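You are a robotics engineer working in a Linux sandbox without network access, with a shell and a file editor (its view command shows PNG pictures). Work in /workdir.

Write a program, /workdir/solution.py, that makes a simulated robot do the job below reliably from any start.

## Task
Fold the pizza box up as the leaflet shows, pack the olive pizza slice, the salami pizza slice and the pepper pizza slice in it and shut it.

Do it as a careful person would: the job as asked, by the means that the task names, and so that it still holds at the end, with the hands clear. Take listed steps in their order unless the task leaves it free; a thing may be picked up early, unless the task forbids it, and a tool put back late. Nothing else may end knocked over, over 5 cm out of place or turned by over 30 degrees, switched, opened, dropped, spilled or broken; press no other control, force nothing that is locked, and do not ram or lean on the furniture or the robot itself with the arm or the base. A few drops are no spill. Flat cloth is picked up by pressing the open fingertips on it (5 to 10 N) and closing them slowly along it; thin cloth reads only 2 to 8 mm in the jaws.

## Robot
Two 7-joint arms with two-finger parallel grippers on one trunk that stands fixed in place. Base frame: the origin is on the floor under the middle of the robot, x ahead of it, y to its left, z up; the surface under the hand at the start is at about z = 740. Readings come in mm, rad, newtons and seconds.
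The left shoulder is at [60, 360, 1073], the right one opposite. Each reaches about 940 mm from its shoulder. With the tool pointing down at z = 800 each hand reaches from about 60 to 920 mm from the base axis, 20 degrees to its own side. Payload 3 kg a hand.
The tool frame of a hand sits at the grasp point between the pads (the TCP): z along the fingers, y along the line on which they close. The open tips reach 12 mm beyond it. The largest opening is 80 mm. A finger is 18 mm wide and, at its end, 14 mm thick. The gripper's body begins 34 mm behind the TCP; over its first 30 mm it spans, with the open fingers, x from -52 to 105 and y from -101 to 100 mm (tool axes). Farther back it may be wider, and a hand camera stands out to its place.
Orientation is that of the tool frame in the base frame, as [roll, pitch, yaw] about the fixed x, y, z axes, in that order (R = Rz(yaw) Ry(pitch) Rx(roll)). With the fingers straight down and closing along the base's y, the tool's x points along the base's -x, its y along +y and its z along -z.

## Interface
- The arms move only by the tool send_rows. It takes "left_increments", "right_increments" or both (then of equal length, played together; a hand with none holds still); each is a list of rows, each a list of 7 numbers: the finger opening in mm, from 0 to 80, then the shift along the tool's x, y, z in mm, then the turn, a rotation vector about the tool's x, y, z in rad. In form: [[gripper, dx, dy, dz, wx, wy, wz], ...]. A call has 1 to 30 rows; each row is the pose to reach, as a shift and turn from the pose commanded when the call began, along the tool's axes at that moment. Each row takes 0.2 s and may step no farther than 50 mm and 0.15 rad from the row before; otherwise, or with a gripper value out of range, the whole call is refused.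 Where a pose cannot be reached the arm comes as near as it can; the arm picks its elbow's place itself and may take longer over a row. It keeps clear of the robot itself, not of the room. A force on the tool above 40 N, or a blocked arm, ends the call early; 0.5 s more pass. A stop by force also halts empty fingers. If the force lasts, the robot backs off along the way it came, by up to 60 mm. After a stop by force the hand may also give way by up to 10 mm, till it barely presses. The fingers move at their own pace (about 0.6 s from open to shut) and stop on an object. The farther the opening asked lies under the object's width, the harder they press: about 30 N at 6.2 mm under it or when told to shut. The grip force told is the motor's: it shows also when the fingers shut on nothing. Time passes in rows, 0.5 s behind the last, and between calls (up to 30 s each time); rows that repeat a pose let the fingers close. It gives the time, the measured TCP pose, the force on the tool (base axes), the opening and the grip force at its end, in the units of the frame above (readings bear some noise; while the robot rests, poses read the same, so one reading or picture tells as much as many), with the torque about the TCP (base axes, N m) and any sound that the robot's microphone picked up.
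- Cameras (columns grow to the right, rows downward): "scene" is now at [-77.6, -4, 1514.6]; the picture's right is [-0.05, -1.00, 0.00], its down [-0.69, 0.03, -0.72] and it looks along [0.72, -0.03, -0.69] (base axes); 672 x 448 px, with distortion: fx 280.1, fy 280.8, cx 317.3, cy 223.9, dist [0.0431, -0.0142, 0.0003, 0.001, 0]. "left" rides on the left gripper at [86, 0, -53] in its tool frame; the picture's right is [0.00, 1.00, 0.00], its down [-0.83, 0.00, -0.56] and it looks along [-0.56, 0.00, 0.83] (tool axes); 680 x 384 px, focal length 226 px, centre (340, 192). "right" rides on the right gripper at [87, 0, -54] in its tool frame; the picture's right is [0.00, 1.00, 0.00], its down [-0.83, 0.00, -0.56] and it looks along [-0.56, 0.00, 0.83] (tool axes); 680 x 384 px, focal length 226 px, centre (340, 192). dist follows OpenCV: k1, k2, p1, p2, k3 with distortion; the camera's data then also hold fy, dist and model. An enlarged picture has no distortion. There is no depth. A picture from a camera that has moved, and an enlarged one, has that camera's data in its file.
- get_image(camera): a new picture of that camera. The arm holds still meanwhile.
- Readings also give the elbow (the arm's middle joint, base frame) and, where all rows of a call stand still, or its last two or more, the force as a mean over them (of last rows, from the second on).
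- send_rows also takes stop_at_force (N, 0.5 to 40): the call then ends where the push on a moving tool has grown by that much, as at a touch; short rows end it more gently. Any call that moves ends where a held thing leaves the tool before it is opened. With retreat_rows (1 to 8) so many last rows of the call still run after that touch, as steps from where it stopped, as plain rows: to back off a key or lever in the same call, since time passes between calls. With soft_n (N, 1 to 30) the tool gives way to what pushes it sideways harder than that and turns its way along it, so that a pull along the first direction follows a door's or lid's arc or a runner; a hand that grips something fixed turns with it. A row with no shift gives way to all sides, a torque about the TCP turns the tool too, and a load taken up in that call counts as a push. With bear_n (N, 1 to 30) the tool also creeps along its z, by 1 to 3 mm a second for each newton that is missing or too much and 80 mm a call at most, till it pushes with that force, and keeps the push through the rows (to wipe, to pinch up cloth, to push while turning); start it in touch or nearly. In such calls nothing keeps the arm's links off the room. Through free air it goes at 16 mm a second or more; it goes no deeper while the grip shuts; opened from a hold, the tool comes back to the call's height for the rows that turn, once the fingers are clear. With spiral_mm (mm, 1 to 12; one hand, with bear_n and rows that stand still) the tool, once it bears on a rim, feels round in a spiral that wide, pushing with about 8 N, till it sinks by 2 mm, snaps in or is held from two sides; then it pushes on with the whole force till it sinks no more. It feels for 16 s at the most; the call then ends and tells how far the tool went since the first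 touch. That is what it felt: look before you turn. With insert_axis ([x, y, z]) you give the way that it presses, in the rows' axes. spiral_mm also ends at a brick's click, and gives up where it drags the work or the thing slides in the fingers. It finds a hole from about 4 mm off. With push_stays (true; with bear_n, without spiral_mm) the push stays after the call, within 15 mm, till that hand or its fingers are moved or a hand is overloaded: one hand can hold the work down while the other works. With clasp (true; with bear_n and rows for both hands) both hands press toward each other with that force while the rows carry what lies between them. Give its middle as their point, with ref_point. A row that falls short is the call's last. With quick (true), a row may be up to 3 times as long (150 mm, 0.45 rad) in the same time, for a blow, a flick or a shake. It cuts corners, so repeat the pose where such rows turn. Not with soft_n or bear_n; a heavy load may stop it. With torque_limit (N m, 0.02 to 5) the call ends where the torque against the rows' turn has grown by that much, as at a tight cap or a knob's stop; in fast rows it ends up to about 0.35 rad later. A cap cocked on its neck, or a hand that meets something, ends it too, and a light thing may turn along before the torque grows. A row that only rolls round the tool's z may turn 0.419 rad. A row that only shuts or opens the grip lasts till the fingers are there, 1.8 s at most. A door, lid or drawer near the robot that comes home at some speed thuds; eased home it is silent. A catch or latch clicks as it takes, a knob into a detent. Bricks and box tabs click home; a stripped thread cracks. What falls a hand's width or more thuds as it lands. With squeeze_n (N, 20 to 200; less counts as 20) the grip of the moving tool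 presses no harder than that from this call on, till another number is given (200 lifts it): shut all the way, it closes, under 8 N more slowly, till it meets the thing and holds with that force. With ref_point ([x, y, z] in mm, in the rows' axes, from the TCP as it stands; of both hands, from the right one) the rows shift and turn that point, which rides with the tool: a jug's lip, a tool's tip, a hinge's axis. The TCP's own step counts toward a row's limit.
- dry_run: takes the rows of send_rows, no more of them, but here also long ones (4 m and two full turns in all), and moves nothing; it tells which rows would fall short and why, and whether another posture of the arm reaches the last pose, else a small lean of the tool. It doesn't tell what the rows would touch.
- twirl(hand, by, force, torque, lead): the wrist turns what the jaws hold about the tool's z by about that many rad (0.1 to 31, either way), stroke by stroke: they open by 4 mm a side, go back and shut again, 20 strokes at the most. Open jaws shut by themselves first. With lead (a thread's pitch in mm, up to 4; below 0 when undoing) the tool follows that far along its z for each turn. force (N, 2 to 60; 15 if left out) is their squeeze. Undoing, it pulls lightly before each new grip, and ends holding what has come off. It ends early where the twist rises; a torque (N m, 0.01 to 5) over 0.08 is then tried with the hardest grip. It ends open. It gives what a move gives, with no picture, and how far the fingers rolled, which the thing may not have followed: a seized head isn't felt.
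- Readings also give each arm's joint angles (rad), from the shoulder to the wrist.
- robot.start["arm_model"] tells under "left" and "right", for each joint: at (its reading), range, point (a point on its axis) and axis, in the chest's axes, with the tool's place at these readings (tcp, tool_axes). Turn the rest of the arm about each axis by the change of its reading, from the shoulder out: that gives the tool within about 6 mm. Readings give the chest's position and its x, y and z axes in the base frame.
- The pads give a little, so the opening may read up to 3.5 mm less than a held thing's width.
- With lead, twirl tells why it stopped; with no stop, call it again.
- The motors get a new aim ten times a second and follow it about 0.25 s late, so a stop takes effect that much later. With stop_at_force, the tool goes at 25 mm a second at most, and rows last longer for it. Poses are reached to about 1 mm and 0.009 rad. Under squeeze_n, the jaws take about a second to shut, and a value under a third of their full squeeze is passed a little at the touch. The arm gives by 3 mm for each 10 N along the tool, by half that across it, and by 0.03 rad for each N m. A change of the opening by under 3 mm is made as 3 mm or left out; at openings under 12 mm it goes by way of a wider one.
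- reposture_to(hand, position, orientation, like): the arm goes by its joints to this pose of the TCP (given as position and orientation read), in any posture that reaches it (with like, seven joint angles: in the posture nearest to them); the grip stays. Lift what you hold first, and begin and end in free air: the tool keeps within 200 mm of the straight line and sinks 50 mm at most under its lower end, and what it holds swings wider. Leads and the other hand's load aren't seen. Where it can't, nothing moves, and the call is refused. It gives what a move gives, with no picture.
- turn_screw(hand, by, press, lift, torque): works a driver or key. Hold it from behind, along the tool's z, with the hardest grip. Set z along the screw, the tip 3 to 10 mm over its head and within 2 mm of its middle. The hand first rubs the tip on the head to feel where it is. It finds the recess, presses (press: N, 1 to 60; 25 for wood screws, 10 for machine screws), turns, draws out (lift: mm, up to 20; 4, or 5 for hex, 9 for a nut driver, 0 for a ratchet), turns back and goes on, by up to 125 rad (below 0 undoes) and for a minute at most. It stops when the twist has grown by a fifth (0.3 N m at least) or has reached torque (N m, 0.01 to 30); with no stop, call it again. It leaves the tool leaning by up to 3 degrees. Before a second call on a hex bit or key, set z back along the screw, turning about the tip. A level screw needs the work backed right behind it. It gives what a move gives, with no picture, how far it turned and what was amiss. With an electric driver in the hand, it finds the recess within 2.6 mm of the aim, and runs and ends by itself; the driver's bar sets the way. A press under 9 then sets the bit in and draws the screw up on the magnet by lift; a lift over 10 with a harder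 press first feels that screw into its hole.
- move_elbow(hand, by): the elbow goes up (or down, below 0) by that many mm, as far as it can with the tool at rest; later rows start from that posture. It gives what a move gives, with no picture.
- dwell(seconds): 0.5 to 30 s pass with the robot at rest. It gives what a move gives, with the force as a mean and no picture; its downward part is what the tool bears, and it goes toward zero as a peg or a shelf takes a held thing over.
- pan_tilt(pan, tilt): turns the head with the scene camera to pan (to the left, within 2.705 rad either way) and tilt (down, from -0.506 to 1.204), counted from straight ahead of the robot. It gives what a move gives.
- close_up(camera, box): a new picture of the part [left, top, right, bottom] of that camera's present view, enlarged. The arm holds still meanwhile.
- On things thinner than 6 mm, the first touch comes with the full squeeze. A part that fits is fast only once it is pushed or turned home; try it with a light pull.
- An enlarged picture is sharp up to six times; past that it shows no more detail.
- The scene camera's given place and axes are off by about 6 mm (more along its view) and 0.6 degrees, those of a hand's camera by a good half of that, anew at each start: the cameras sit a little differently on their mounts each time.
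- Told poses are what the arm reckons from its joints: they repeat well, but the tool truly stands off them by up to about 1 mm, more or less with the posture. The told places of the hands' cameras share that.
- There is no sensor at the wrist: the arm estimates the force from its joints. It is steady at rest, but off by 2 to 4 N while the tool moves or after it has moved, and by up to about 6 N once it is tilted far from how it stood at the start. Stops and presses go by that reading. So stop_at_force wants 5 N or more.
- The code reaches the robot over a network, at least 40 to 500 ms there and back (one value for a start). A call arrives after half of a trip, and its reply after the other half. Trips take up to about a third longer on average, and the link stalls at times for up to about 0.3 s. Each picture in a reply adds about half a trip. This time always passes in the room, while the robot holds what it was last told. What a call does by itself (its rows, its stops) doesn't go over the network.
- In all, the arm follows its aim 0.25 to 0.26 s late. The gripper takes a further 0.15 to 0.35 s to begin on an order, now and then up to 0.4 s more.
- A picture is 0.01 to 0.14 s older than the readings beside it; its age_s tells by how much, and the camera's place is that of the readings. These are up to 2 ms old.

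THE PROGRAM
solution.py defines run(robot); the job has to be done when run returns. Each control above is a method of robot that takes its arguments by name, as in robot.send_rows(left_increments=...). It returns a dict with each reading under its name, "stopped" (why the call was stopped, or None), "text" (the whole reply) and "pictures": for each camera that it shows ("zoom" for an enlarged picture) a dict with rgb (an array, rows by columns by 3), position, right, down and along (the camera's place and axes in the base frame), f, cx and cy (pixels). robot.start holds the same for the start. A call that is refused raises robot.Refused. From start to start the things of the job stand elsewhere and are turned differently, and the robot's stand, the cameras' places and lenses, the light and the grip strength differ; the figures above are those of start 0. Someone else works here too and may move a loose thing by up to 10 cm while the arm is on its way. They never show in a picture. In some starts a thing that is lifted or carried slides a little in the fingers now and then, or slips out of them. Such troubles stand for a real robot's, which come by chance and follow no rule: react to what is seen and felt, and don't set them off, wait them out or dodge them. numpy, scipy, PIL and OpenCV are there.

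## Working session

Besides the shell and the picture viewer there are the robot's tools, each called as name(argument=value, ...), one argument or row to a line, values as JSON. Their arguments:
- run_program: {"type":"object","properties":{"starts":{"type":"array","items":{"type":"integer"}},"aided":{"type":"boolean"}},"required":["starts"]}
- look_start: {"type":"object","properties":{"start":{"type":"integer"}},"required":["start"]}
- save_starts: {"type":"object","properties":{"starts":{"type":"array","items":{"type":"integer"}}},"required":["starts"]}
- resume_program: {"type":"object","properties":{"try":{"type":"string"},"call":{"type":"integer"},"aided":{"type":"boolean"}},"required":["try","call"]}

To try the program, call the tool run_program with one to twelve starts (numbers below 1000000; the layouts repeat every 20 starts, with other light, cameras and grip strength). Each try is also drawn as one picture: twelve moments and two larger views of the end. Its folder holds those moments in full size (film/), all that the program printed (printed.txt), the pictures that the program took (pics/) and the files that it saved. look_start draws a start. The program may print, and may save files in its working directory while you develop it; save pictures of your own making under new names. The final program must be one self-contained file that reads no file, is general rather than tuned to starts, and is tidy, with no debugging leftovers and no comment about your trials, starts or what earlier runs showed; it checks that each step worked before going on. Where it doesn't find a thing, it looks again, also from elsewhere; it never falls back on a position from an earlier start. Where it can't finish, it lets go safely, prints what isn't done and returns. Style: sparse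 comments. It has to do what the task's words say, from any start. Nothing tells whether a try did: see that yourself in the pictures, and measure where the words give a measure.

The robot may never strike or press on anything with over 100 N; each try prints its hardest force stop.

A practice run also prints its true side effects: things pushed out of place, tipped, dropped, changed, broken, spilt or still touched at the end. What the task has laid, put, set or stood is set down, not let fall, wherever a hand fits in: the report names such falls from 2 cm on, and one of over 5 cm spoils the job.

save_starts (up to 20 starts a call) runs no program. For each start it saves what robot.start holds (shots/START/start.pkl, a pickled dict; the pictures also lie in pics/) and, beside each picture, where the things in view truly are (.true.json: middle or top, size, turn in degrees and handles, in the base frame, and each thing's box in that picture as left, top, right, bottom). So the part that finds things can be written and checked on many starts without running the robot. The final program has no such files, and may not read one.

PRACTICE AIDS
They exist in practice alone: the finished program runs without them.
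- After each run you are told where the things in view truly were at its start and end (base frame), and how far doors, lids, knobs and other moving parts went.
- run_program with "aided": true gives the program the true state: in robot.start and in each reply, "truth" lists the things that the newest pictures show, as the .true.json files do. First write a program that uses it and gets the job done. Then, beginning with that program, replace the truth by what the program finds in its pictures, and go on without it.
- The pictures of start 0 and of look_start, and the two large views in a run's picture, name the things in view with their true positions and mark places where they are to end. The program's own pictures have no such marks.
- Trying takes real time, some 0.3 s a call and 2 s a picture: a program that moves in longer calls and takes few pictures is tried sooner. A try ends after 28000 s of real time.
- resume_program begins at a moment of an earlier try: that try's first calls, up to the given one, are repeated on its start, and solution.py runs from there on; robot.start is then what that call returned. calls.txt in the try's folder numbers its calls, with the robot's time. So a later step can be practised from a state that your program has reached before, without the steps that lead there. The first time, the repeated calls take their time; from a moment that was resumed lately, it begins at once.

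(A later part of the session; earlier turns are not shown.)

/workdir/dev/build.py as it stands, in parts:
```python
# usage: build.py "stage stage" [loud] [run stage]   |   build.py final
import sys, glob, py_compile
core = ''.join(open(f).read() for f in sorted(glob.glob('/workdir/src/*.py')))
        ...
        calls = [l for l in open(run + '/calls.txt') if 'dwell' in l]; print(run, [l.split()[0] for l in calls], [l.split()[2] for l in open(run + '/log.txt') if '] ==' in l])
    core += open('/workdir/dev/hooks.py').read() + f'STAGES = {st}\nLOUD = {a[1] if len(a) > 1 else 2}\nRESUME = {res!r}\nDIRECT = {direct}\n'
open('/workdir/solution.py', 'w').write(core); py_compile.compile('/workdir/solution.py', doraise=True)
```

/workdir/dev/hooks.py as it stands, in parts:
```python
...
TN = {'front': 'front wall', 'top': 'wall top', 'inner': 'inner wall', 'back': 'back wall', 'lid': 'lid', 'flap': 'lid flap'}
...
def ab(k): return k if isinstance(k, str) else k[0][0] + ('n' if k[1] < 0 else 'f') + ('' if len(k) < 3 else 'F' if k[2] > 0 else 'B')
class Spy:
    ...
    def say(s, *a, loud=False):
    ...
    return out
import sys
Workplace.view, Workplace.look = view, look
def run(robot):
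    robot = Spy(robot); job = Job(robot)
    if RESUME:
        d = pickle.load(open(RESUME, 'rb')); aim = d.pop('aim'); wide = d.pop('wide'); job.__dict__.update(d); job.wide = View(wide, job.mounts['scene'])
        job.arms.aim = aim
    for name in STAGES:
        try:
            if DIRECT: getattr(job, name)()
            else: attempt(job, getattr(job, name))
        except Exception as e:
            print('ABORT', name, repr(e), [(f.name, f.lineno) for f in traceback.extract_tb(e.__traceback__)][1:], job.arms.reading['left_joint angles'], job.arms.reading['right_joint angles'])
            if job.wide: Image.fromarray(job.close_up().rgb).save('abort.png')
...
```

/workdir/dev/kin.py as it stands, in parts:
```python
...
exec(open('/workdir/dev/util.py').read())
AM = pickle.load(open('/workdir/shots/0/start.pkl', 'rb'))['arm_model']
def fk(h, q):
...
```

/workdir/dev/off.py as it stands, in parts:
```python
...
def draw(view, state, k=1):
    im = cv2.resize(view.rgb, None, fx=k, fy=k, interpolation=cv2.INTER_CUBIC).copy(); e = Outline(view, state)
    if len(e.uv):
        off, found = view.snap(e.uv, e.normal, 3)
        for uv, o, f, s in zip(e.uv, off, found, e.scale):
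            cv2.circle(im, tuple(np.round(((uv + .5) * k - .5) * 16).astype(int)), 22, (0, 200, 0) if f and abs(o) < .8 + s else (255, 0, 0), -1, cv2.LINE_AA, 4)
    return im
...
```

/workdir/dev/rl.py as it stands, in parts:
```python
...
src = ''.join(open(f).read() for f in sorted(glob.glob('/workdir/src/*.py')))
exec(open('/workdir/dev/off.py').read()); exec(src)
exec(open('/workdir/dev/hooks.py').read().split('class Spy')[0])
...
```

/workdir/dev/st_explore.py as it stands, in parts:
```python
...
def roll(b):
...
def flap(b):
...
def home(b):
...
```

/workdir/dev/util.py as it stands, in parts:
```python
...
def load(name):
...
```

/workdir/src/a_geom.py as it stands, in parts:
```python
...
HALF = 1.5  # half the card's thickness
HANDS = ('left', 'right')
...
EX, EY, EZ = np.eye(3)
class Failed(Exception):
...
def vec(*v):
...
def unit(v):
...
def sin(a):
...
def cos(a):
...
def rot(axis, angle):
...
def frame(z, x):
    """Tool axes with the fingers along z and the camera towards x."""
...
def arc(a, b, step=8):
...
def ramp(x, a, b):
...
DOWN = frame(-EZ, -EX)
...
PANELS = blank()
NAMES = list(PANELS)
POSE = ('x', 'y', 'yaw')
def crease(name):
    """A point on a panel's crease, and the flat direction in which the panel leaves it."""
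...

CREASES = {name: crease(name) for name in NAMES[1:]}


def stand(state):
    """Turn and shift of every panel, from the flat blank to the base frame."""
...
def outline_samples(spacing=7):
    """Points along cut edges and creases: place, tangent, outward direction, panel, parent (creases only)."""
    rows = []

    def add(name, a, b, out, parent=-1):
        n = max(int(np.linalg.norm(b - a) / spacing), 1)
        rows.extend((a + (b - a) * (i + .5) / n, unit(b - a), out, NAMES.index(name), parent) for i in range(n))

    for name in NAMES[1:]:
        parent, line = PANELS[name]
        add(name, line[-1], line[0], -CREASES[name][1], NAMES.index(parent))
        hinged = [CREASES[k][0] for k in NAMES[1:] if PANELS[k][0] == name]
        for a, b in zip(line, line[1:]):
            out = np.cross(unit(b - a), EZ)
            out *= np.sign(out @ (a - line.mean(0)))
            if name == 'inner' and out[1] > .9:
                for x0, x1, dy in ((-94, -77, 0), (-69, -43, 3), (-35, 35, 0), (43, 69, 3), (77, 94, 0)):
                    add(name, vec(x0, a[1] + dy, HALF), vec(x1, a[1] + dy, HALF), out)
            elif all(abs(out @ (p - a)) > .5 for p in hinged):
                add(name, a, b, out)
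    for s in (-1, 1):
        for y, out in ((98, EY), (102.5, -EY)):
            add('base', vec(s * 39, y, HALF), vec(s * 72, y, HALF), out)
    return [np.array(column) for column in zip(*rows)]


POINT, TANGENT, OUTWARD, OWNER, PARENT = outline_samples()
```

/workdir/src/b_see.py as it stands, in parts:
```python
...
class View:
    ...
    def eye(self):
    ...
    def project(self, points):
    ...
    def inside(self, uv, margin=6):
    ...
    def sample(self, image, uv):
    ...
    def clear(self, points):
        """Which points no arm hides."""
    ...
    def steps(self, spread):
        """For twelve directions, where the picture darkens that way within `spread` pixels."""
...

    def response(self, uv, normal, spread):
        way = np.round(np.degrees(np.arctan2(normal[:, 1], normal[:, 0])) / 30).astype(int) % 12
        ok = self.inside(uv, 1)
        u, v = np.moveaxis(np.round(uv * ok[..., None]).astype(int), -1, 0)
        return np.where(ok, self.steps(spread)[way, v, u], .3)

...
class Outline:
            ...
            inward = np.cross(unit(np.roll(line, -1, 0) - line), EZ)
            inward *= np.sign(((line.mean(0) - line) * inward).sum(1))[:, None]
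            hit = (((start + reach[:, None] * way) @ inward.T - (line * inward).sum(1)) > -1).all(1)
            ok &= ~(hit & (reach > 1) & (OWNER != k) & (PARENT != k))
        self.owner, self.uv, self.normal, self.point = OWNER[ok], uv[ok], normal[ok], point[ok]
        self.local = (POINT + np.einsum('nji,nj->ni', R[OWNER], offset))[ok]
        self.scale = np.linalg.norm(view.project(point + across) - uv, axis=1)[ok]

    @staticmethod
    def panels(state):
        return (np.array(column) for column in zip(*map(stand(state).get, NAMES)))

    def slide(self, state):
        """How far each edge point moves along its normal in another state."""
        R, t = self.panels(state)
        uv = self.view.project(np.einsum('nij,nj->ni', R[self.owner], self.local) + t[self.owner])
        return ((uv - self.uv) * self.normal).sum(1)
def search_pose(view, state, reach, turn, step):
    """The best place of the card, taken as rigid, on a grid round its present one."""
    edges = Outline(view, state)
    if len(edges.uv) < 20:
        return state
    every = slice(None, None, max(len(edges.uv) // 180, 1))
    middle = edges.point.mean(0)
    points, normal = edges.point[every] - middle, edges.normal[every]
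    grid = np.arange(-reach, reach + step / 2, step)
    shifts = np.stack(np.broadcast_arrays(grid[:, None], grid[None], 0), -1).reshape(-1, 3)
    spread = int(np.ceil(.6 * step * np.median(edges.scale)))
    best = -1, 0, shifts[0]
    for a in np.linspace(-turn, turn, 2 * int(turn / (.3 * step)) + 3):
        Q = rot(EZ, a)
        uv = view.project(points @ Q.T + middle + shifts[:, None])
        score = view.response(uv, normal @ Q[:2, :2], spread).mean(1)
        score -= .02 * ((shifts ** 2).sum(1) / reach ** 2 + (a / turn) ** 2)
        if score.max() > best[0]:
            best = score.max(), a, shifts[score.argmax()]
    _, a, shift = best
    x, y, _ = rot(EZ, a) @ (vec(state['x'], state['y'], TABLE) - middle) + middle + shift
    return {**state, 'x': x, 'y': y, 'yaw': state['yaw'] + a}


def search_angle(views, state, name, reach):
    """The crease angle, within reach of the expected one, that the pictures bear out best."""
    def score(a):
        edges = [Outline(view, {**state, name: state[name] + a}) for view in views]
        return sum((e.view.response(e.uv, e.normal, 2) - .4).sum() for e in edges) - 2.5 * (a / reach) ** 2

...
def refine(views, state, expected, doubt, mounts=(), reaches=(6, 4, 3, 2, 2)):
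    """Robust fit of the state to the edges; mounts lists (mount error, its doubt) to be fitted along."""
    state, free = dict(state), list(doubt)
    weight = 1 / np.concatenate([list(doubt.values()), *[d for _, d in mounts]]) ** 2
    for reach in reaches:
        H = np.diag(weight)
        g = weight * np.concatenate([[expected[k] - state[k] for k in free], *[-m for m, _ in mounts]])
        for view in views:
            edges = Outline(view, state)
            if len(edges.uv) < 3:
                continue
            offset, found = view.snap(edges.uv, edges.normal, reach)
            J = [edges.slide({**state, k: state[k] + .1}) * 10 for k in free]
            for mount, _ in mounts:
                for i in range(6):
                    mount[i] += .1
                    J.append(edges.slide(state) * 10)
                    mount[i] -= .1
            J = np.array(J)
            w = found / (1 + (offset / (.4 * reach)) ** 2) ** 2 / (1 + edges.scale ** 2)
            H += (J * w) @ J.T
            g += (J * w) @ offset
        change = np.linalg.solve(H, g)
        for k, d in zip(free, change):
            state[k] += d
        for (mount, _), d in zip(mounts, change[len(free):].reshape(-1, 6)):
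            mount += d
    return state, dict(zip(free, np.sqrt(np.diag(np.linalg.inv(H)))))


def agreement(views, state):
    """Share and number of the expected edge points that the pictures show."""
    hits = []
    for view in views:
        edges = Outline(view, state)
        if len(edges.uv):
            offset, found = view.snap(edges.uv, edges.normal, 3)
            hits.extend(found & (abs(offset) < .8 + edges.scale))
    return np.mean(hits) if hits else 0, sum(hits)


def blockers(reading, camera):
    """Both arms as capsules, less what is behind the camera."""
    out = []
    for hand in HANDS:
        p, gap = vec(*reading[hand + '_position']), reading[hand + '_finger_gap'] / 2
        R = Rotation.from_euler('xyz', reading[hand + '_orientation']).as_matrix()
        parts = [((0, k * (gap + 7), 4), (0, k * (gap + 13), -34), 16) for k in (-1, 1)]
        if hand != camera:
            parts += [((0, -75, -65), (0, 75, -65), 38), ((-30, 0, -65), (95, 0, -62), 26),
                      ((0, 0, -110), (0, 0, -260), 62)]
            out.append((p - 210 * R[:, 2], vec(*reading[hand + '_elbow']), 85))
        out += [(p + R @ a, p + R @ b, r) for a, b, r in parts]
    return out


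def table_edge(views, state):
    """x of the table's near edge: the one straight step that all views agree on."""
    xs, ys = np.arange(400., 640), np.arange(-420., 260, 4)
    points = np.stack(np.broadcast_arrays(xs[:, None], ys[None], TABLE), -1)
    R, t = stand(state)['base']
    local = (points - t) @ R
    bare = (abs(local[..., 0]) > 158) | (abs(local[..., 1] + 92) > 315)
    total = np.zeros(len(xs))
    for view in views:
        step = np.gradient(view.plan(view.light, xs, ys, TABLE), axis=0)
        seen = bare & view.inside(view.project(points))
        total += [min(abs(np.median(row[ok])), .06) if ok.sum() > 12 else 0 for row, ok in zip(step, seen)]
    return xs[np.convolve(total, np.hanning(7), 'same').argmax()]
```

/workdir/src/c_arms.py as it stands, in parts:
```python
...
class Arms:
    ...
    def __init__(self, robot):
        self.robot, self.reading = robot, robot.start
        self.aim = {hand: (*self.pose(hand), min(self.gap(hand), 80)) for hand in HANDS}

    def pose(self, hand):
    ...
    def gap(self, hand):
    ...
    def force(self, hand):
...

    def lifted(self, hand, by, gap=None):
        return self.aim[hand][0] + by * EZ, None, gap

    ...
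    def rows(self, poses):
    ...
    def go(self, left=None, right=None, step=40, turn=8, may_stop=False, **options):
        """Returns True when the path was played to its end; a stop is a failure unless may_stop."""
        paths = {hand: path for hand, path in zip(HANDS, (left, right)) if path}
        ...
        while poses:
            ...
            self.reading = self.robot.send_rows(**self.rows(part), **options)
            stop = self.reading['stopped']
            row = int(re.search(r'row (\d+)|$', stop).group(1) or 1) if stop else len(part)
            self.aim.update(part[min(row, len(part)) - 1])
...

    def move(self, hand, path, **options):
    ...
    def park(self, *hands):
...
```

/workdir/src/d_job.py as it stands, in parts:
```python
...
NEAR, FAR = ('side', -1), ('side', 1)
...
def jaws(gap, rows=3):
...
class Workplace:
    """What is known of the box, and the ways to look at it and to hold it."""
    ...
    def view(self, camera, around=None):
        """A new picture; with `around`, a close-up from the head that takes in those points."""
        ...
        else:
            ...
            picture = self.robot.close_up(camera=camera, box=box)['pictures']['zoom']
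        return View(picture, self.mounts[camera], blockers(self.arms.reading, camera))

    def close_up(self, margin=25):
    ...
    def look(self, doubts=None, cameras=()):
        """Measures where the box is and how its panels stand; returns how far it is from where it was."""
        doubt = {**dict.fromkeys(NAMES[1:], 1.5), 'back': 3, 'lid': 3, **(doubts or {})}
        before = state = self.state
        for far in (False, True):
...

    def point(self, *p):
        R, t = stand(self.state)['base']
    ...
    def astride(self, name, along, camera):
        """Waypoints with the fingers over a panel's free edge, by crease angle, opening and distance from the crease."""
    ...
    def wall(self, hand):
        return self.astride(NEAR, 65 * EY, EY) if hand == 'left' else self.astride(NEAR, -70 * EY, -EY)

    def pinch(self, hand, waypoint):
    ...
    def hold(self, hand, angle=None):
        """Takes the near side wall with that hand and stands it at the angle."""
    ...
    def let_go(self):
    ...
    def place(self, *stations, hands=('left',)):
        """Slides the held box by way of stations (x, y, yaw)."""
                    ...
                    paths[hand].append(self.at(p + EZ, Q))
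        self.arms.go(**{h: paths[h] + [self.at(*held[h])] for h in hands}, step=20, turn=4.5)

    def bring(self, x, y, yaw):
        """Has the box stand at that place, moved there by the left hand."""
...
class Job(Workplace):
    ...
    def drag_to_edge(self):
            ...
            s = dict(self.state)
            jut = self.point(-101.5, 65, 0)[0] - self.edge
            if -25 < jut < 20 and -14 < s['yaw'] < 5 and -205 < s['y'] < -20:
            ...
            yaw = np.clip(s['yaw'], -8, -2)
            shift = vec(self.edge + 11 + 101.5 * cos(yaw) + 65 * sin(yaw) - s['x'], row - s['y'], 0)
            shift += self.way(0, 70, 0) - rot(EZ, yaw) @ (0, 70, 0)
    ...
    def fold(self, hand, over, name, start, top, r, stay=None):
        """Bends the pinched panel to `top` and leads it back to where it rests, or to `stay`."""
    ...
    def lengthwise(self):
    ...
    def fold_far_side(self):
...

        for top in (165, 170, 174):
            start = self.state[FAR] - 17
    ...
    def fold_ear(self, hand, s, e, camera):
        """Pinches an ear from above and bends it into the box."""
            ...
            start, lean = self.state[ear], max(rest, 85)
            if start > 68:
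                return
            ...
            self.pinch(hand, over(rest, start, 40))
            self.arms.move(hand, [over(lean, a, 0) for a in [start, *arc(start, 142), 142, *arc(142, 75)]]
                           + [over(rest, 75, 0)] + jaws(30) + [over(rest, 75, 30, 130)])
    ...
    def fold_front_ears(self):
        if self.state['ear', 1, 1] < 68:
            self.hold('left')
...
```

View /workdir/m.png

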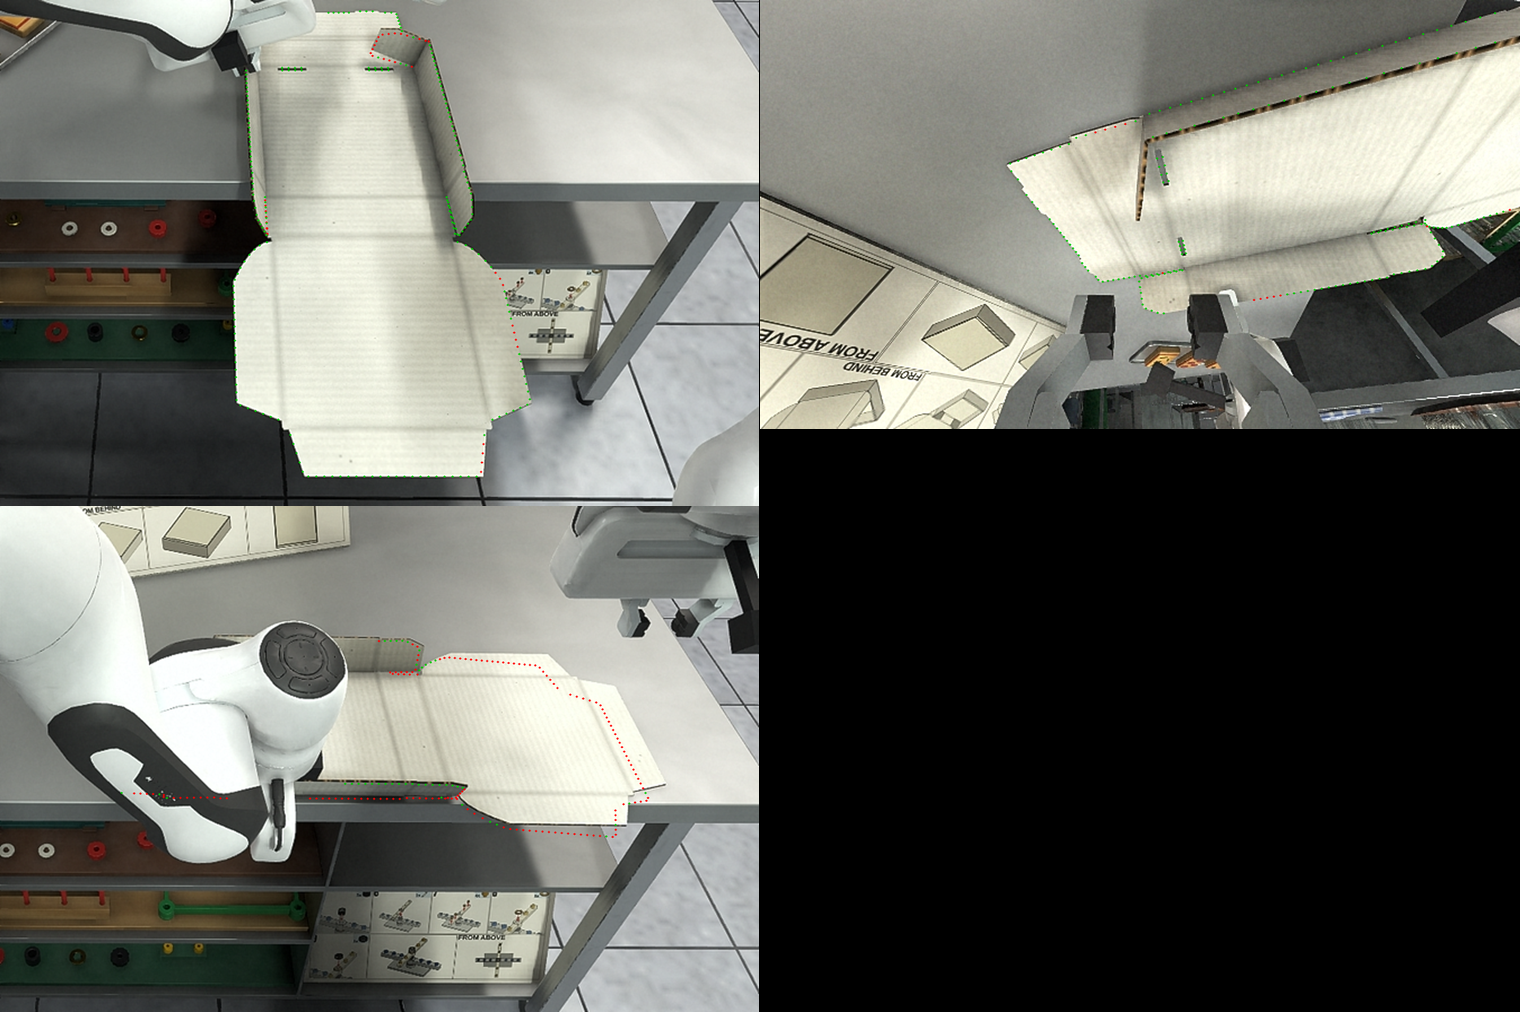

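```bash
cd /workdir && python3 - <<'P'
s=open('src/a_geom.py').read()
s=s.replace('''    """Points along cut edges and creases: place, tangent, outward direction, panel, parent (creases only)."""''','''    """Points along the edges: place, tangent, outward direction, panel, face (0 on a crease), parent (-1 on a cut)."""''')
s=s.replace('''        rows.extend((a + (b - a) * (i + .5) / n, unit(b - a), out, NAMES.index(name), parent) for i in range(n))''','''        rows.extend((a + (b - a) * (i + .5) / n, unit(b - a), out, NAMES.index(name), face, parent)
                    for face in ((-1, 1) if parent < 0 else (0,)) for i in range(n))''')
s=s.replace("POINT, TANGENT, OUTWARD, OWNER, PARENT =","POINT, TANGENT, OUTWARD, OWNER, FACE, PARENT =")
open('src/a_geom.py','w').write(s)
s=open('src/b_see.py').read()
a=s.index("    def response("); b=s.index("    @staticmethod")
s=s[:a]+'''    def response(self, uv, normal, either, spread):
        way = np.round(np.degrees(np.arctan2(normal[:, 1], normal[:, 0])) / 30).astype(int)
        ok = self.inside(uv, 1)
        u, v = np.moveaxis(np.round(uv * ok[..., None]).astype(int), -1, 0)
        maps = self.steps(spread)
        return np.where(ok, np.maximum(maps[way % 12, v, u], maps[(way + 6 * either) % 12, v, u]), .3)


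class Outline:
    """The card's edges that a view should show in a given state.

    The picture darkens along an edge's normal; cut edges show as dark strips. Where `either`
    is set, the face may be in shade and the step may go either way.
    """

    def __init__(self, view, state):
        self.view = view
        R, t = self.panels(state)
        point = np.einsum('nij,nj->ni', R[OWNER], POINT) + t[OWNER]
        tangent, out = (np.einsum('nij,nj->ni', R[OWNER], v) for v in (TANGENT, OUTWARD))
        face = FACE[:, None] * R[OWNER, :, 2]
        sight = unit(view.eye - point)
        across = unit(np.cross(tangent, sight))
        across *= np.sign((across * out).sum(1))[:, None]
        scale = np.linalg.norm(view.project(point + across) - view.project(point), axis=1)
        width = 2 * HALF * scale * (face * across).sum(1)
        strip = ((out * sight).sum(1) > 0) & (abs(width) > .8)
        lit = face[:, 2] > .95
        behind = (across * np.einsum('nij,nj->ni', R[PARENT], OUTWARD)).sum(1)
        ok = np.where(FACE == 0, behind < -.1, (face * sight).sum(1) > 0) & ((across * out).sum(1) > .1)
        ok |= strip & (face[:, 2] > -.95)
        across[strip] *= -np.sign(width[strip, None])
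        offset = HALF * np.where(FACE[:, None] == 0, across, face)
        point += offset
        uv = view.project(point)
        along = view.project(point + tangent) - uv
        normal = unit(along[:, ::-1] * (1, -1))
        normal *= np.sign(((view.project(point + across) - uv) * normal).sum(1))[:, None]
        keep = np.flatnonzero(ok & view.inside(uv) & (np.linalg.norm(along, axis=1) > .2))
        keep = keep[view.clear(point[keep])]
        for k, name in enumerate(NAMES):
            start, way = (point[keep] - t[k]) @ R[k], sight[keep] @ R[k]
            reach = (HALF - start[:, 2]) / np.where(abs(way[:, 2]) < 1e-3, 1e-3, way[:, 2])
            inward, limit = BORDERS[name]
            hit = ((start + reach[:, None] * way) @ inward.T > limit - 1).all(1)
            keep = keep[~(hit & (reach > 1) & (OWNER[keep] != k) & (PARENT[keep] != k))]
        self.owner, self.uv, self.normal, self.point, self.scale, self.either = (
            a[keep] for a in (OWNER, uv, normal, point, scale, ~strip & ~lit))
        self.local = POINT[keep] + np.einsum('nji,nj->ni', R[self.owner], offset[keep])

    def snap(self, reach):
        """Offset along each normal to the likeliest step, and whether there is one."""
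        at = np.arange(-reach - 1, reach + 1.1, .5)
        line = self.uv[:, None] + at[:, None] * self.normal[:, None]
        side = self.normal[:, None, ::-1] * (1.3, -1.3)
        profile = sum(self.view.sample(self.view.light, line + k * side) for k in (-1, 0, 1)) / 3
        fall, at = profile[:, :-2] - profile[:, 2:], at[2:-2]
        fall[self.either] = abs(fall[self.either])
        a, b, c = fall[:, :-2], fall[:, 1:-1], fall[:, 2:]
        merit = (b >= a) * (b > c) * (b > .014) * np.minimum(b, .09) * np.exp(-(at / reach) ** 2)
        best = np.arange(len(line)), merit.argmax(1)
        return at[best[1]] + .25 * (a - c)[best] / np.minimum((a - 2 * b + c)[best], -1e-6), merit[best] > 0

'''+s[b:]
s=s.replace("points, normal = edges.point[every] - middle, edges.normal[every]","points, normal, either = edges.point[every] - middle, edges.normal[every], edges.either[every]")
s=s.replace("view.response(uv, normal @ Q[:2, :2], spread)","view.response(uv, normal @ Q[:2, :2], either, spread)")
s=s.replace("e.view.response(e.uv, e.normal, 2)","e.view.response(e.uv, e.normal, e.either, 2)")
s=s.replace("view.snap(edges.uv, edges.normal, reach)","edges.snap(reach)").replace("view.snap(edges.uv, edges.normal, 3)","edges.snap(3)")
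a=s.index("def blockers("); b=s.index("def table_edge")
s=s[:a]+s[b:]
open('src/b_see.py','w').write(s)
s=open('src/a_geom.py').read()
s=s.replace('''CREASES = {name: crease(name) for name in NAMES[1:]}
''','''def border(name):
    """A panel as half-planes: inward normals and their least values."""
    line = PANELS[name][1]
    inward = np.cross(unit(np.roll(line, -1, 0) - line), EZ)
    inward *= np.sign(((line.mean(0) - line) * inward).sum(1))[:, None]
    return inward, (line * inward).sum(1)


CREASES = {name: crease(name) for name in NAMES[1:]}
BORDERS = {name: border(name) for name in NAMES}
''')
open('src/a_geom.py','w').write(s)
s=open('src/c_arms.py').read()
s=s.replace('''    def lifted(''','''    def capsules(self, camera):
        """The arms as (end, end, radius), less what is behind that camera."""
        out = []
        for hand in HANDS:
            (p, R), gap = self.pose(hand), self.gap(hand) / 2
            parts = [((0, k * (gap + 7), 4), (0, k * (gap + 13), -34), 16) for k in (-1, 1)]
            if hand != camera:
                parts += [((0, -75, -65), (0, 75, -65), 38), ((-30, 0, -65), (95, 0, -62), 26),
                          ((0, 0, -110), (0, 0, -260), 62)]
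                model, joints = self.robot.start['arm_model'][hand], []
                Q, t = np.eye(3), vec(*self.reading['chest position'])
                for point, axis, a, b in zip(*map(model.get, ('point', 'axis', 'at')), self.reading[hand + '_joint angles']):
                    joints.append(Q @ point + t)
                    Q = Q @ rot(axis, np.degrees(b - a))
                    t = joints[-1] - Q @ point
                out += [(joints[3], joints[5], 105), (joints[5], joints[6], 70)]
            out += [(p + R @ a, p + R @ b, radius) for a, b, radius in parts]
        return out

    def lifted(''')
open('src/c_arms.py','w').write(s)
s=open('src/d_job.py').read()
s=s.replace("blockers(self.arms.reading, camera)","self.arms.capsules(camera)")
a=s.index("        before = state = self.state"); b=s.index("    def point(")
s=s[:a]+'''        before = self.state
        for far in (False, True):
            views = [self.close_up(130 if far else 25), *map(self.view, HANDS if far else cameras)]
            state = search_pose(views[0], before, 126, 30, 6) if far else before
            for _ in range(2):
                state = search_pose(views[0], state, 12, 4, 2)
                for name in sorted(doubt, key=NAMES.index):
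                    if doubt[name] >= 3:
                        state = search_angle(views, {**state, name: before[name]}, name, 2.5 * doubt[name])
            state, self.spread = refine(views, state, state, {'x': 5, 'y': 5, 'yaw': 2, **doubt})
            self.share, count = agreement(views, state)
            if self.share > .6 and count > 40:
                self.state = state
                return np.linalg.norm([k * (state[name] - before[name]) for name, k in zip(POSE, (1, 1, 3))])
        raise Failed('the box is not seen as it should be')

'''+s[b:]
s=s.replace("'back': 3, 'lid': 3, **(doubts or {})","'back': 3, **(doubts or {})")
s=s.replace('''        self.arms.go(**{h: paths[h] + [self.at(*held[h])]''','''        if self.state['back'] < 5:
            self.state.update(back=2 * sin(self.state['yaw']), lid=0)
        self.arms.go(**{h: paths[h] + [self.at(*held[h])]''')
open('src/d_job.py','w').write(s)
s=open('dev/off.py').read()
s=s.replace("view.snap(e.uv, e.normal, 3)","e.snap(3)")
open('dev/off.py','w').write(s)
import pickle
m=pickle.load(open('shots/0/start.pkl','rb'))['arm_model']['left']
print(m['point'], m['tcp'])
d=pickle.load(open('runs/049_start16/look010.pkl','rb')); d['before'].update(back=0,lid=0); d['views']=d['views'][:1]; pickle.dump(d,open('runs/049_start16/look010.pkl','wb'))
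P
python3 dev/rl.py - 5,6,7,8; python3 dev/rl.py - 9,10
```

```text
[[60.0, 360.0, 0.0], [60.0, 360.0, 0.0], [31.9, 363.5, 314.7], [112.4, 346.9, 322.1], [476.4, 272.6, 194.8], [476.4, 272.6, 194.8], [562.7, 255.2, 87.8]] [562.8, 255.2, -12.2]
5 True [-1.7  0.7 -0.1] 0.91 back=-4/-3 sn=67/68
6 True [-1.6  1.4  0.3] 0.89 back=-2/-4 sn=68/67 sf=59/60
7 True [-0.6  1.1  0.3] 0.89 back=-2/-4 sn=69/69 sf=72/73
8 True [-0.4  1.4  0.2] 0.89 back=-2/-4 sn=69/69 sf=77/78
9 True [-0.4  1.6  0.3] 0.91 back=-2/-4 sn=69/69 sf=77/78 efF=70/70
10 True [ 0.9  0.6 -0. ] 1.0 sn=67/66 sf=78/78 efF=80/70
```

```bash
cd /workdir && for r in 021 022 023 024; do echo "-- $r"; cut -c1-215 runs/${r}_start15/printed.txt | sed 's/box \[[^]]*\] [-0-9.]* [0-9]* //' | grep -v checkpoint | head -24; done
```

```text
-- 021
   stopped: stopped in row 7 (left hand): the force on the tool passed its limit at 47 N (the readings
[45] under FW=-2 LFE=75 LS=77 RFE=76 RS=75 | l [-57.4 211.3  31.2] F[-3.2 -0.4  1.4] | r [-92.3 -69.7  90.7] F[ 0.1  0.  -0.3]
[47] laid LFE=75 LS=77 RFE=76 RS=90 | l [-57.5 211.3  31.2] F[-3.3 -0.3  0.8] | r [-102.2  -70.5   29.3] F[-1.5  0.5  3.5]
[49] raised LFE=75 LS=77 RFE=76 RS=90 | l [-5.3 76.8 97.2] F[-2.2 -0.8 -0.6] | r [-102.1  -70.4   29.3] F[-0.9  0.6  3.7]
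[52] free LFE=75 LS=77 RFE=76 RS=90
[55] 60 LFE=75 LS=77 RFE=76 RS=89 | l [ -0.5 114.2  81.5] F[-0.6  1.2  2. ] | r [-101.8  -70.4   29.2] F[-0.7  0.7  3.5]
[57] 95 LFE=75 LS=77 RFE=76 RS=89 | l [ 0.3 95.8 55.3] F[-1.4  1.7  2.9] | r [-101.8  -70.4   29.2] F[-0.7  0.7  3. ]
[59] 120 LFE=75 LS=77 RFE=76 RS=89 | l [ 0.  99.9 37.3] F[-1.7  0.5  0.5] | r [-101.8  -70.4   29.2] F[-0.9  0.6  3.2]
[61] 150 LBE=-6 LFE=75 LS=77 RFE=76 RS=89 | l [ 0.2 93.5 20.3] F[-1.2 -0.2  1.8] | r [-101.8  -70.4   29.2] F[-0.4  0.3  2.6]
[63] shut LBE=-6 LFE=75 LS=77 RFE=76 RS=89 | l [  0.3 102.6  12.8] F[-2.4 -0.8 -0.3] | r [-101.8  -70.4   29.1] F[-0.4  0.5  2.3]
0.0
[65] free LFE=75 LS=77 RFE=76 RS=89
-- 022
   sync left [-1.6 -1.  -7.2]
[45] under LBE=-6 LFE=75 LS=77 RFE=76 RS=75 | l [-55.  170.6  35. ] F[-2.1  0.4  0.3] | r [-92.1 -70.5  90.8] F[ 0.2  0.1 -0.5]
[47] laid FW=8 IW=4 LBE=-6 LFE=75 LS=77 RFE=76 RS=90 WT=4 | l [-55.2 171.   34.8] F[-2.6  1.1 -0.8] | r [-101.6  -70.5   29.4] F[-1.1 -1.1  3.9]
[49] raised FW=76 IW=6 LBE=-6 LFE=85 LS=73 RFE=89 RS=89 WT=7 | l [-5.1 76.2 97.1] F[-4.6  2.6 -0.8] | r [-101.1  -71.    29.4] F[ 0.9 -1.3  2.8]
[52] free FW=36 IW=1 LBE=-6 LFE=75 LS=73 RFE=85 RS=90 WT=1
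[55] 60 FW=90 IW=14 LBE=-6 LFE=102 LS=73 RFE=90 RS=90 WT=39 | l [  0.7 113.5  83.9] F[-0.8  3.   5.9] | r [-101.6  -71.    29.2] F[-0.2 -2.1  3.4]
[57] 95 FW=91 IW=13 LBE=-6 LFE=113 LS=85 RFE=101 RS=89 WT=73 | l [ 0.9 96.6 58. ] F[-2.4  6.9  6.5] | r [-101.8  -71.4   29.2] F[-0.9 -3.2  3.7]
[59] 120 FW=91 IW=15 LBE=-6 LFE=112 LS=92 RFE=101 RS=90 WT=84 | l [ 1.2 96.  48. ] F[-3.8  1.9 17.6] | r [-101.6  -71.4   29.2] F[ 0.4 -2.8  3.1]
   stopped: stopped in row 10 (left hand): the force on the tool passed its limit at 41 N (the reading
[61] 150 FW=88 IW=21 LBE=-6 LFE=92 LS=88 RFE=90 RS=89 WT=82 | l [ 2.8 85.4 48.4] F[-1.8  3.3  2.4] | r [-100.8  -71.    29.2] F[-1.1 -2.2  3.8]
[63] shut FW=90 IW=82 LBE=-6 LFE=90 LS=89 RFE=90 RS=89 WT=83 | l [-1.3 96.7 18.6] F[-6.  -7.2 10.7] | r [-101.2  -69.6   29. ] F[-1.3  2.4  2.4]
18.4
[65] free FW=51 IW=50 LBE=-6 LFE=78 LS=78 RFE=87 RS=89 WT=50
-- 023
[53] 0 FW=90 IW=82 WT=83 | l [-1.1 96.8 18.5] F[-6.2 -7.  10.4]
     gap 18.4 33.0
[55] 1 sq200 FW=90 IW=109 WT=71 | l [ -0.3 100.8  18.6] F[-6.6 -1.1 13.1]
     gap 9.1 44.1
[57] 2 g3 FW=90 IW=109 WT=71 | l [  0.1 100.3  18.6] F[-3.6 -2.  -0.1]
     gap 9.3 26.3
[59] 3 up FW=90 IW=109 WT=71 | l [ -0.2 101.3  18.6] F[-4.2 -3.8  4.1]
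     gap 9.1 26.5
[61] 4 again FW=90 IW=109 WT=72 | l [ -1.3 102.   10. ] F[-0.8 -3.2  4.3]
     gap 9.1 29.8
[63] 5 free FW=90 IW=107 WT=72 | l [ -1.4 102.   10. ] F[-0.9 -0.1  1.7]
     gap 40.3 0.1
-- 024
[65] 0 FW=90 IW=106 WT=73 | l [ -0.2 102.1  77.8] F[-3.3  0.   1.3]
      ['stopped', 'text', 'time_s', 'chest position', 'chest axes', 'head pan, tilt', 'stops so far', 'truth', 'pictures'] time_s: 169.3 left_position: [632.8, -68.1, 829.8] left_orientation: [3.126, -0.
   ! heard: click, click
ght_elbow: [279.9, -529.9, 1244.0]
left joints allow a turn about the tool's z of: [4.712, -1.745]
chest position: [-0.7, 0.3, 1073.0]
chest axes: [[1.0, 0.0, 0.0007], [0.0, 1.0, -0.0002], [-0.0007, 0.0002, 1.0]]
head pan, tilt: [0.119, 0.757]
heard: click, click
stops so far: 1, the hardest at 41 N
[68] 1 press FW=90 IW=98 WT=81 | l [  1.  102.6  54.4] F[-13.    4.8  25.9]
      ['stopped', 'text', 'time_s', 'chest position', 'chest axes', 'head pan, tilt', 'heard', 'stops so far', 'truth', 'pictures'] time_s: 173.0 left_position: [634.0, -67.7, 806.4] left_orientation: [3.119, 0.0
[70] 2 free FW=90 IW=98 WT=81 | l [  0.4 202.2 145.1] F[-2.9  1.3 -0.5]
      ['stopped', 'text', 'time_s', 'chest position', 'chest axes', 'head pan, tilt', 'stops so far', 'truth', 'pictures'] time_s: 175.9 left_position: [633.4, 31.8, 897.1] left_orientation: [3.11, -0.00
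```

```bash
cd /workdir && python3 - <<'P'
s=open('src/c_arms.py').read()
s=s.replace("self.robot, self.reading = robot, robot.start\n","self.robot, self.reading, self.clicks = robot, robot.start, 0\n")
s=s.replace("            stop = self.reading['stopped']\n","            self.clicks += str(self.reading.get('heard')).count('click')\n            stop = self.reading['stopped']\n")
open('src/c_arms.py','w').write(s)
s=open('src/d_job.py').read()
s=s.replace("65 * EY, EY","75 * EY, EY").replace("self.point(-101.5, 65, 0)","self.point(-101.5, 75, 0)").replace("65 * sin(yaw)","75 * sin(yaw)")
s=s.replace("for top in (165, 170, 174):","for top in (171, 174, 177):")
s=s.replace("if start > 68:","if start > 64:").replace("self.state['ear', 1, 1] < 68","self.state['ear', 1, 1] < 64").replace("*arc(start, 142), 142, *arc(142, 75)","*arc(start, 146), 146, *arc(146, 75)")
s+='''
    def raise_front(self):
        """The right hand tips the box so that a left finger gets under the front, which it then lifts."""
        def shovel(angle):
            lean = rot(EX, -min(35, 90 - angle))
            edge = vec(-55 + 50 * ramp(angle, 25, 60), 106.5 + 107.5 * cos(angle), HALF + 107.5 * sin(angle))
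            return self.at(edge + lean @ (0, HALF, -15), lean @ DOWN, 80, (0, 40, 12))

        for _ in range(3):
            if self.state['front'] > 22:
                return
            self.hold('right', 88)
            held = self.arms.aim['right'][0]
            tipped = [(held + self.way(203 - 203 * cos(a), 0, 203 * sin(a)), None, 0) for a in arc(0, 18, 3)]
            p, R, _ = shovel(13)
            self.arms.go(left=[(p + self.way(0, 40, 110), R, 80), (p + self.way(0, 40, 60), R, 80)])
            self.arms.go(right=tipped)
            self.arms.go(left=[(p + self.way(0, 40, 0), R, 80), (p, R, 80)], step=12)
            self.arms.go(right=tipped[::-1] + [(held, None, 0)])
            self.arms.go(left=[shovel(a) for a in [*arc(13, 88, 5), *arc(88, 30, 10)]])
            self.arms.go(left=[self.arms.lifted('left', 0), (self.arms.aim['left'][0] + self.way(0, 45, 0), None, 80),
                               self.at(vec(-10, 230, 150), DOWN, 70)], step=20)
            self.state['front'] = 37
            self.look({'front': 16, 'top': 3, ('ear', 1, 1): 5, ('ear', -1, 1): 5, FAR: 3}, ['left'])
        raise Failed('the front wall does not come up')

    def roll_front(self):
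        """One finger rolls the inner wall over the ears, the other backs the front wall; then the tabs are pressed home."""
        def push(angle):
            return self.at(vec(0, 108 + 100 * cos(angle), HALF + 100 * sin(angle)), DOWN, 70, (0, -49, 12))

        def roll(angle, out=0., gap=70, back=None):
            top, r = min(.85 * angle, 84), 43 if angle < 90 else 29
            p = vec(0, 106.5 + out, 52.5) + rot(EX, top) @ (0, 0, 7) + rot(EX, angle) @ (0, HALF, r)
            gap = gap if back is None else back - p[1]
            return self.at(p, DOWN, gap, (0, -gap / 2 - 14 * (angle < 90), 12))

        self.hold('right', 88)
        p, R, _ = self.at(vec(0, 230, 38), DOWN, 70, (0, -49, 12))
        self.arms.go(left=[(p + 70 * EZ, R, 70), (p, R, 70)], step=25)
        self.arms.go(left=[push(a) for a in arc(25, 90)] + [roll(a) for a in arc(0, 85)], step=10)
        self.probe('85')
        self.arms.go(left=[roll(85, 6)] * 2, step=3)
        self.probe('pull')
        self.arms.go(left=[roll(a, 6 - 3 * ramp(a, 100, 130)) for a in arc(85, 125, 5)], step=5)
        self.probe('125')
        self.arms.go(left=[roll(125, 3.5, g) for g in (62, 54, 46, 40)]
                     + [roll(a, 3 - 3 * ramp(a, 130, 155), back=109.5) for a in arc(125, 156, 5)], step=5)
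        self.probe('156')
        self.arms.go(left=[self.at(vec(0, 109 - g / 2, z), DOWN, g, (0, 0, 12)) for g, z in ((27, 20), (27, 12), (24, 14))], step=4)
        self.probe('low')
        self.arms.go(left=[self.at(vec(0, 108.5 - g / 2, 14), DOWN, g, (0, 0, 12)) for g in (20, 16, 12)]
                     + [self.at(vec(0, 103, 14), DOWN, 0, (0, 0, 12))] * 4, squeeze_n=200)
        self.probe('shut')
        squeezed = self.arms.gap('left')
        self.arms.go(left=jaws(40) + [self.arms.lifted('left', 70)] + jaws(0))
        if squeezed > 12:
            raise Failed('the inner wall does not come round')
        self.state.update(front=90, top=81, inner=98)
        for x in (0, -50, 50):
            self.arms.go(left=[self.at(vec(x, 100, 64), DOWN, 0, (0, 0, 12))], step=15)
            self.arms.go(left=[self.at(vec(x, 100, 48.5), DOWN, 0, (0, 0, 12))] * 3, step=4, may_stop=True)
            self.probe('press')
            self.arms.go(left=[self.arms.lifted('left', 25)], step=15)
            if self.arms.clicks >= 2:
                break
        self.arms.go(left=[self.at(vec(-40, 170, 150), DOWN, 40)])
        self.state.update({FAR: 89, ('ear', 1, 1): 90, ('ear', -1, 1): 90})
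        self.look({}, ['left'])
        if self.arms.clicks < 2:
            raise Failed('the tabs do not click home')
        self.wall_rest = 89

    def fold_back_ears(self):
        """Each ear is bent in, then squeezed against its side so that it rests square."""
        self.lengthwise()
        self.hold('left', 90)
        for s in (-1, 1):
            self.fold_ear('right', s, -1, s)
        for s in (1, -1):
            def tuck(y, gap, clear=1.5, z=20):
                return self.at(vec(s * (103 + clear - gap / 2), y, z), frame(-EZ, -EY), gap, (0, 0, 12))

            ear = 'ear', s, -1
            for _ in range(3):
                self.arms.go(right=[tuck(-135, 42, 4, 110), tuck(-135, 42, 4, 65)])
                self.arms.go(right=[tuck(-135, 42, 4), tuck(-120, 42, 3), tuck(-90, 41), tuck(-84, 37), tuck(-78, 33),
                                    tuck(-74, 29, 1), tuck(-70, 25, .5), tuck(-68, 21, 0), *[tuck(-68, 17, 0)] * 3], step=8)
                self.probe('tuck')
                self.arms.go(right=[tuck(-74, 29), tuck(-84, 37), tuck(-90, 42, 3), tuck(-125, 42, 4),
                                    tuck(-125, 42, 4, 130)], step=12)
                self.state[ear] = 87
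                self.look({ear: 6}, ['right'])
                if self.state[ear] > 83:
                    break
            else:
                raise Failed('a back ear does not rest square')
        self.arms.park('right')

    def raise_lid(self):
        """Lifts lid and back wall upright by the flap, then bends the flap."""
        over = self.astride('flap', 0 * EX, -EX)

        def lifted(back, angle=15):
            return over(angle, 0, 30, angles={'back': back, 'lid': 0})

        self.hold('left', 90)
        self.bring(self.edge + 140, -110, -32)
        start = self.state['back'] + self.state['lid']
        self.arms.go(right=[over(50, 70, 200), over(15, 70, 100)])
        self.pinch('right', over(15, 70, 30))
        self.arms.go(right=[lifted(a) for a in [*arc(start, 88, 5), 88]], step=25)
        self.probe('up')
        self.arms.go(right=[lifted(a) for a in arc(88, 26, 5)], step=25)
        self.state.update(back=26, lid=0)
        self.place((self.state['x'], self.state['y'], -12), hands=HANDS)
        self.fold('right', over, 'flap', 15, 120, 30)
        self.arms.go(right=jaws(50) + [over(62, 50, 80), over(30, 48, 110, -10)])
        self.state['back'] = 22
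        self.look({'back': 5, 'lid': 3, 'flap': 8}, ['right'])

    def fold_flap(self):
        """Lays the flap flat on the lid between the jaws, so that it rests just past square."""
        over = self.astride('flap', 0 * EX, -EX)

        def crimp(*steps):
            return [over(0, gap, r, upper - gap / 2) for r, gap, upper in steps]

        for _ in range(3):
            if self.state['flap'] > 89:
                self.arms.park('right')
                return
            self.arms.go(right=crimp((75, 48, 22), (45, 48, 22)), step=15)
            self.arms.go(right=crimp((30, 48, 22), (6, 48, 22), (-1, 46, 22), (-6, 37, 21), (-8, 25, 19), (-9, 17, 15),
                                     (-10, 12, 10), *[(-10, 0, 2)] * 3), step=6)
            self.probe('crimp')
            self.arms.go(right=crimp((-10, 20, 18), (-6, 30, 27), (2, 36, 28), (14, 40, 26), (90, 48, 30)), step=10)
            self.state['flap'] = 94
            self.look({'back': 4, 'lid': 3, 'flap': 14}, ['right'])
        raise Failed('the flap does not stay folded')

    def fold_wings(self):
        """Each hand pinches a wing; one holds the box while the other folds."""
        self.bring(max(self.edge + 124, 660), -62, -90)
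        self.let_go()
        overs = {hand: self.astride(('wing', s), -18 * EY, -EY) for hand, s in zip(HANDS, (-1, 1))}
        for _ in range(4):
            self.arms.go(**{hand: [over(50, 70, 150), over(20, 70, 100)] for hand, over in overs.items()})
            if self.look() < 10:
                break
        self.arms.go(**{hand: [over(20, 70, 32)] * 2 + jaws(0) for hand, over in overs.items()}, step=12)
        if not all(1.2 < self.arms.gap(hand) < 5 for hand in HANDS):
            raise Failed('a wing is not between the fingers')
        for hand, s in (('right', 1), ('left', -1)):
            self.fold(hand, overs[hand], ('wing', s), 20, 108, 32)
        self.arms.go(**{hand: jaws(42) + [over(56, 42, 110)] for hand, over in overs.items()})
        self.arms.park('right', 'left')
        self.look({('wing', 1): 8, ('wing', -1): 8, 'lid': 3})
        if min(self.state['wing', s] for s in (-1, 1)) < 40:
            raise Failed('a wing does not stay up')
'''
open('src/d_job.py','w').write(s)
s=open('dev/hooks.py').read()
s=s.replace("import sys\n",'''import sys
def probe(self, tag, cams=None):
    R = self.robot
    if not PROBE: return
    R.T = {}; st = sys._getframe(1).f_code.co_name; R.p = R.__dict__.get('p', 0) + 1
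    if not any(p in (st, tag) for p in PROBE): return
    for c in cams or (['left'] if 'front' in st else ['right', 'scene']):
        v = self.close_up() if c == 'scene' else self.view(c); Image.fromarray(v.rgb).save(f'p{R.p}{c[0]}.png')
    T = R.T; Q, t = stand(self.state)['base']; b = T.get('pizza box')
    R.say(f'  P{R.p} {tag}', f"box{(vec(*b['centre']) - t) @ Q}" if b else '', ' '.join(f"{ab(k)}={T[TN[k]]['now']:.0f}" for k in NAMES[1:] if abs(T.get(TN[k], {}).get('now', 0)) > 3),
          *[f"|{h[0]}{(self.arms.pose(h)[0] + 12 * self.arms.pose(h)[1][:, 2] - t) @ Q} F{self.arms.force(h) @ Q} g{self.arms.gap(h)}" for h in HANDS if h != self.holder], loud=True)
Workplace.probe = probe
''')
open('dev/hooks.py','w').write(s)
s=open('dev/build.py').read()
s=s.replace("DIRECT = {direct}\\n'","DIRECT = {direct}\\nPROBE = {os.environ.get(\"PROBE\", \"\").split()}\\n'").replace("import sys,","import os, sys,")
open('dev/build.py','w').write(s)
P
PROBE="roll_front tuck up crimp" python3 dev/build.py :fold_wings 1
```

```text
(no output)
```

```bash
cd /workdir && python3 - <<'P'
s=open('src/d_job.py').read()
s=s.replace('''            self.let_go()
            for _ in range(4):
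                self.arms.move(hand, [wall(max(self.state[NEAR], 65), 40, 130)])''','''            self.let_go()
            if self.state['yaw'] < -45:
                self.arms.move(hand, [(wall(90, 40, 200)[0], frame(-EZ, EY), 40)])
            for _ in range(4):
                self.arms.move(hand, [wall(max(self.state[NEAR], 65), 40, 130)])''')
open('src/d_job.py','w').write(s)
P
PROBE="roll_front tuck up crimp" python3 dev/build.py :fold_wings 1
```

```text
(no output)
```

run_program(
  starts=[9],
  aided=true,
)

```text
start 9: the program ran to its end; ended at 136 s after 86 calls; force stops 0; side effects: none; picture: runs/050_start9/film.png
truly, at the start (base frame, mm): pizza box middle [663.0, -140.0, 741.0], turned 162.0 degrees; olive pizza slice middle [806.0, 185.0, 753.0], turned 94.0 degrees; pizza box inside top [662.0, -142.0, 743.0], turned 162.0 degrees; salami pizza slice middle [723.0, 176.0, 753.0], turned 97.0 degrees; pepper pizza slice middle [639.0, 166.0, 753.0], turned 100.0 degrees; pizza box back wall middle [623.0, -266.0, 741.0], turned to -0.0 degrees (shut 90.0, open 0.0); pizza box lid middle [585.0, -388.0, 741.0], turned to 0.0 degrees (shut 90.0, open 0.0); pizza box right back ear middle [502.0, -228.0, 741.0], turned to 0.0 degrees (shut 90.0, open 0.0); pizza box left back ear middle [744.0, -304.0, 741.0], turned to 0.0 degrees (shut 90.0, open 0.0); pizza box right lid wing middle [472.0, -356.0, 741.0], turned to 0.0 degrees (shut 90.0, open 0.0); pizza box left lid wing middle [695.0, -426.0, 741.0], turned to 0.0 degrees (shut 90.0, open 0.0); pizza box right side middle [541.0, -102.0, 741.0], turned to 0.0 degrees (shut 90.0, open 0.0); pizza box left side middle [784.0, -179.0, 741.0], turned to 0.0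 degrees (shut 90.0, open 0.0); pizza box lid flap middle [548.0, -504.0, 741.0], turned to 0.0 degrees (shut 90.0, open 0.0); pizza tray middle [723.0, 176.0, 745.0], turned 97.0 degrees; pizza box front wall middle [702.0, -14.0, 741.0], turned to -0.0 degrees (shut 90.0, open 0.0)
truly, at the end (base frame, mm): pizza box middle [608.0, -169.0, 741.0], turned 168.0 degrees; olive pizza slice middle [806.0, 185.0, 753.0], turned 94.0 degrees; pizza box inside top [608.0, -170.0, 743.0], turned 168.0 degrees; salami pizza slice middle [723.0, 176.0, 753.0], turned 97.0 degrees; pepper pizza slice middle [639.0, 166.0, 753.0], turned 100.0 degrees; pizza box back wall middle [580.0, -298.0, 741.0], turned to -0.0 degrees (shut 90.0, open 0.0); pizza box left back ear middle [705.0, -324.0, 742.0], turned to 0.0 degrees (shut 90.0, open 0.0); pizza box right back ear middle [456.0, -271.0, 742.0], turned to 0.0 degrees (shut 90.0, open 0.0); pizza box left side middle [732.0, -195.0, 742.0], turned to 0.0 degrees (shut 90.0, open 0.0); pizza box right side middle [484.0, -142.0, 742.0], turned to 0.0 degrees (shut 90.0, open 0.0); pizza box lid middle [554.0, -422.0, 741.0], turned to 0.0 degrees (shut 90.0, open 0.0); pizza box front wall middle [635.0, -39.0, 742.0], turned to 0.0 degrees (shut 90.0, open 0.0); pizza box left lid wing middle [668.0, -450.0, 742.0], turned to 0.0 degrees (shut 90.0, open 0.0); pizza box right lid wing middle [438.0, -401.0, 741.0], turned to -0.0 degrees (shut 90.0, open 0.0); pizza box wall top middle [641.0, -11.0, 742.0], turned to 0.0 degrees (shut 90.0, open 0.0); pizza box left front ear middle [760.0, -65.0, 742.0], turned to 0.0 degrees (shut 90.0, open 0.0)
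truly, parts that move: pizza box back wall turns from 90 (shut) to 0 (open) degrees: -0 at the start, -0 to -0 on the way, -0 at the end; pizza box lid turns from 90 (shut) to 0 (open) degrees: 0 at the start, 0 to 0 on the way, 0 at the end; pizza box right back ear turns from 90 (shut) to 0 (open) degrees: 0 at the start, 0 to 0 on the way, 0 at the end; pizza box left back ear turns from 90 (shut) to 0 (open) degrees: 0 at the start, 0 to 0 on the way, 0 at the end; pizza box right lid wing turns from 90 (shut) to 0 (open) degrees: 0 at the start, 0 to 0 on the way, -0 at the end; pizza box left lid wing turns from 90 (shut) to 0 (open) degrees: 0 at the start, 0 to 0 on the way, 0 at the end; pizza box right side turns from 90 (shut) to 0 (open) degrees: 0 at the start, 0 to 0 on the way, 0 at the end; pizza box left side turns from 90 (shut) to 0 (open) degrees: 0 at the start, 0 to 0 on the way, 0 at the end
ABORT fold_near_side Failed('the blank does not come to the edge') [('fold_near_side', 697), ('drag_to_edge', 684)] [0.044, -0.37, 0.03, 2.491, 0.01, 1.019, 0.061] [-0.148, 0.264, 0.302, 2.382, -0.808, 0.236, 1.037]
```

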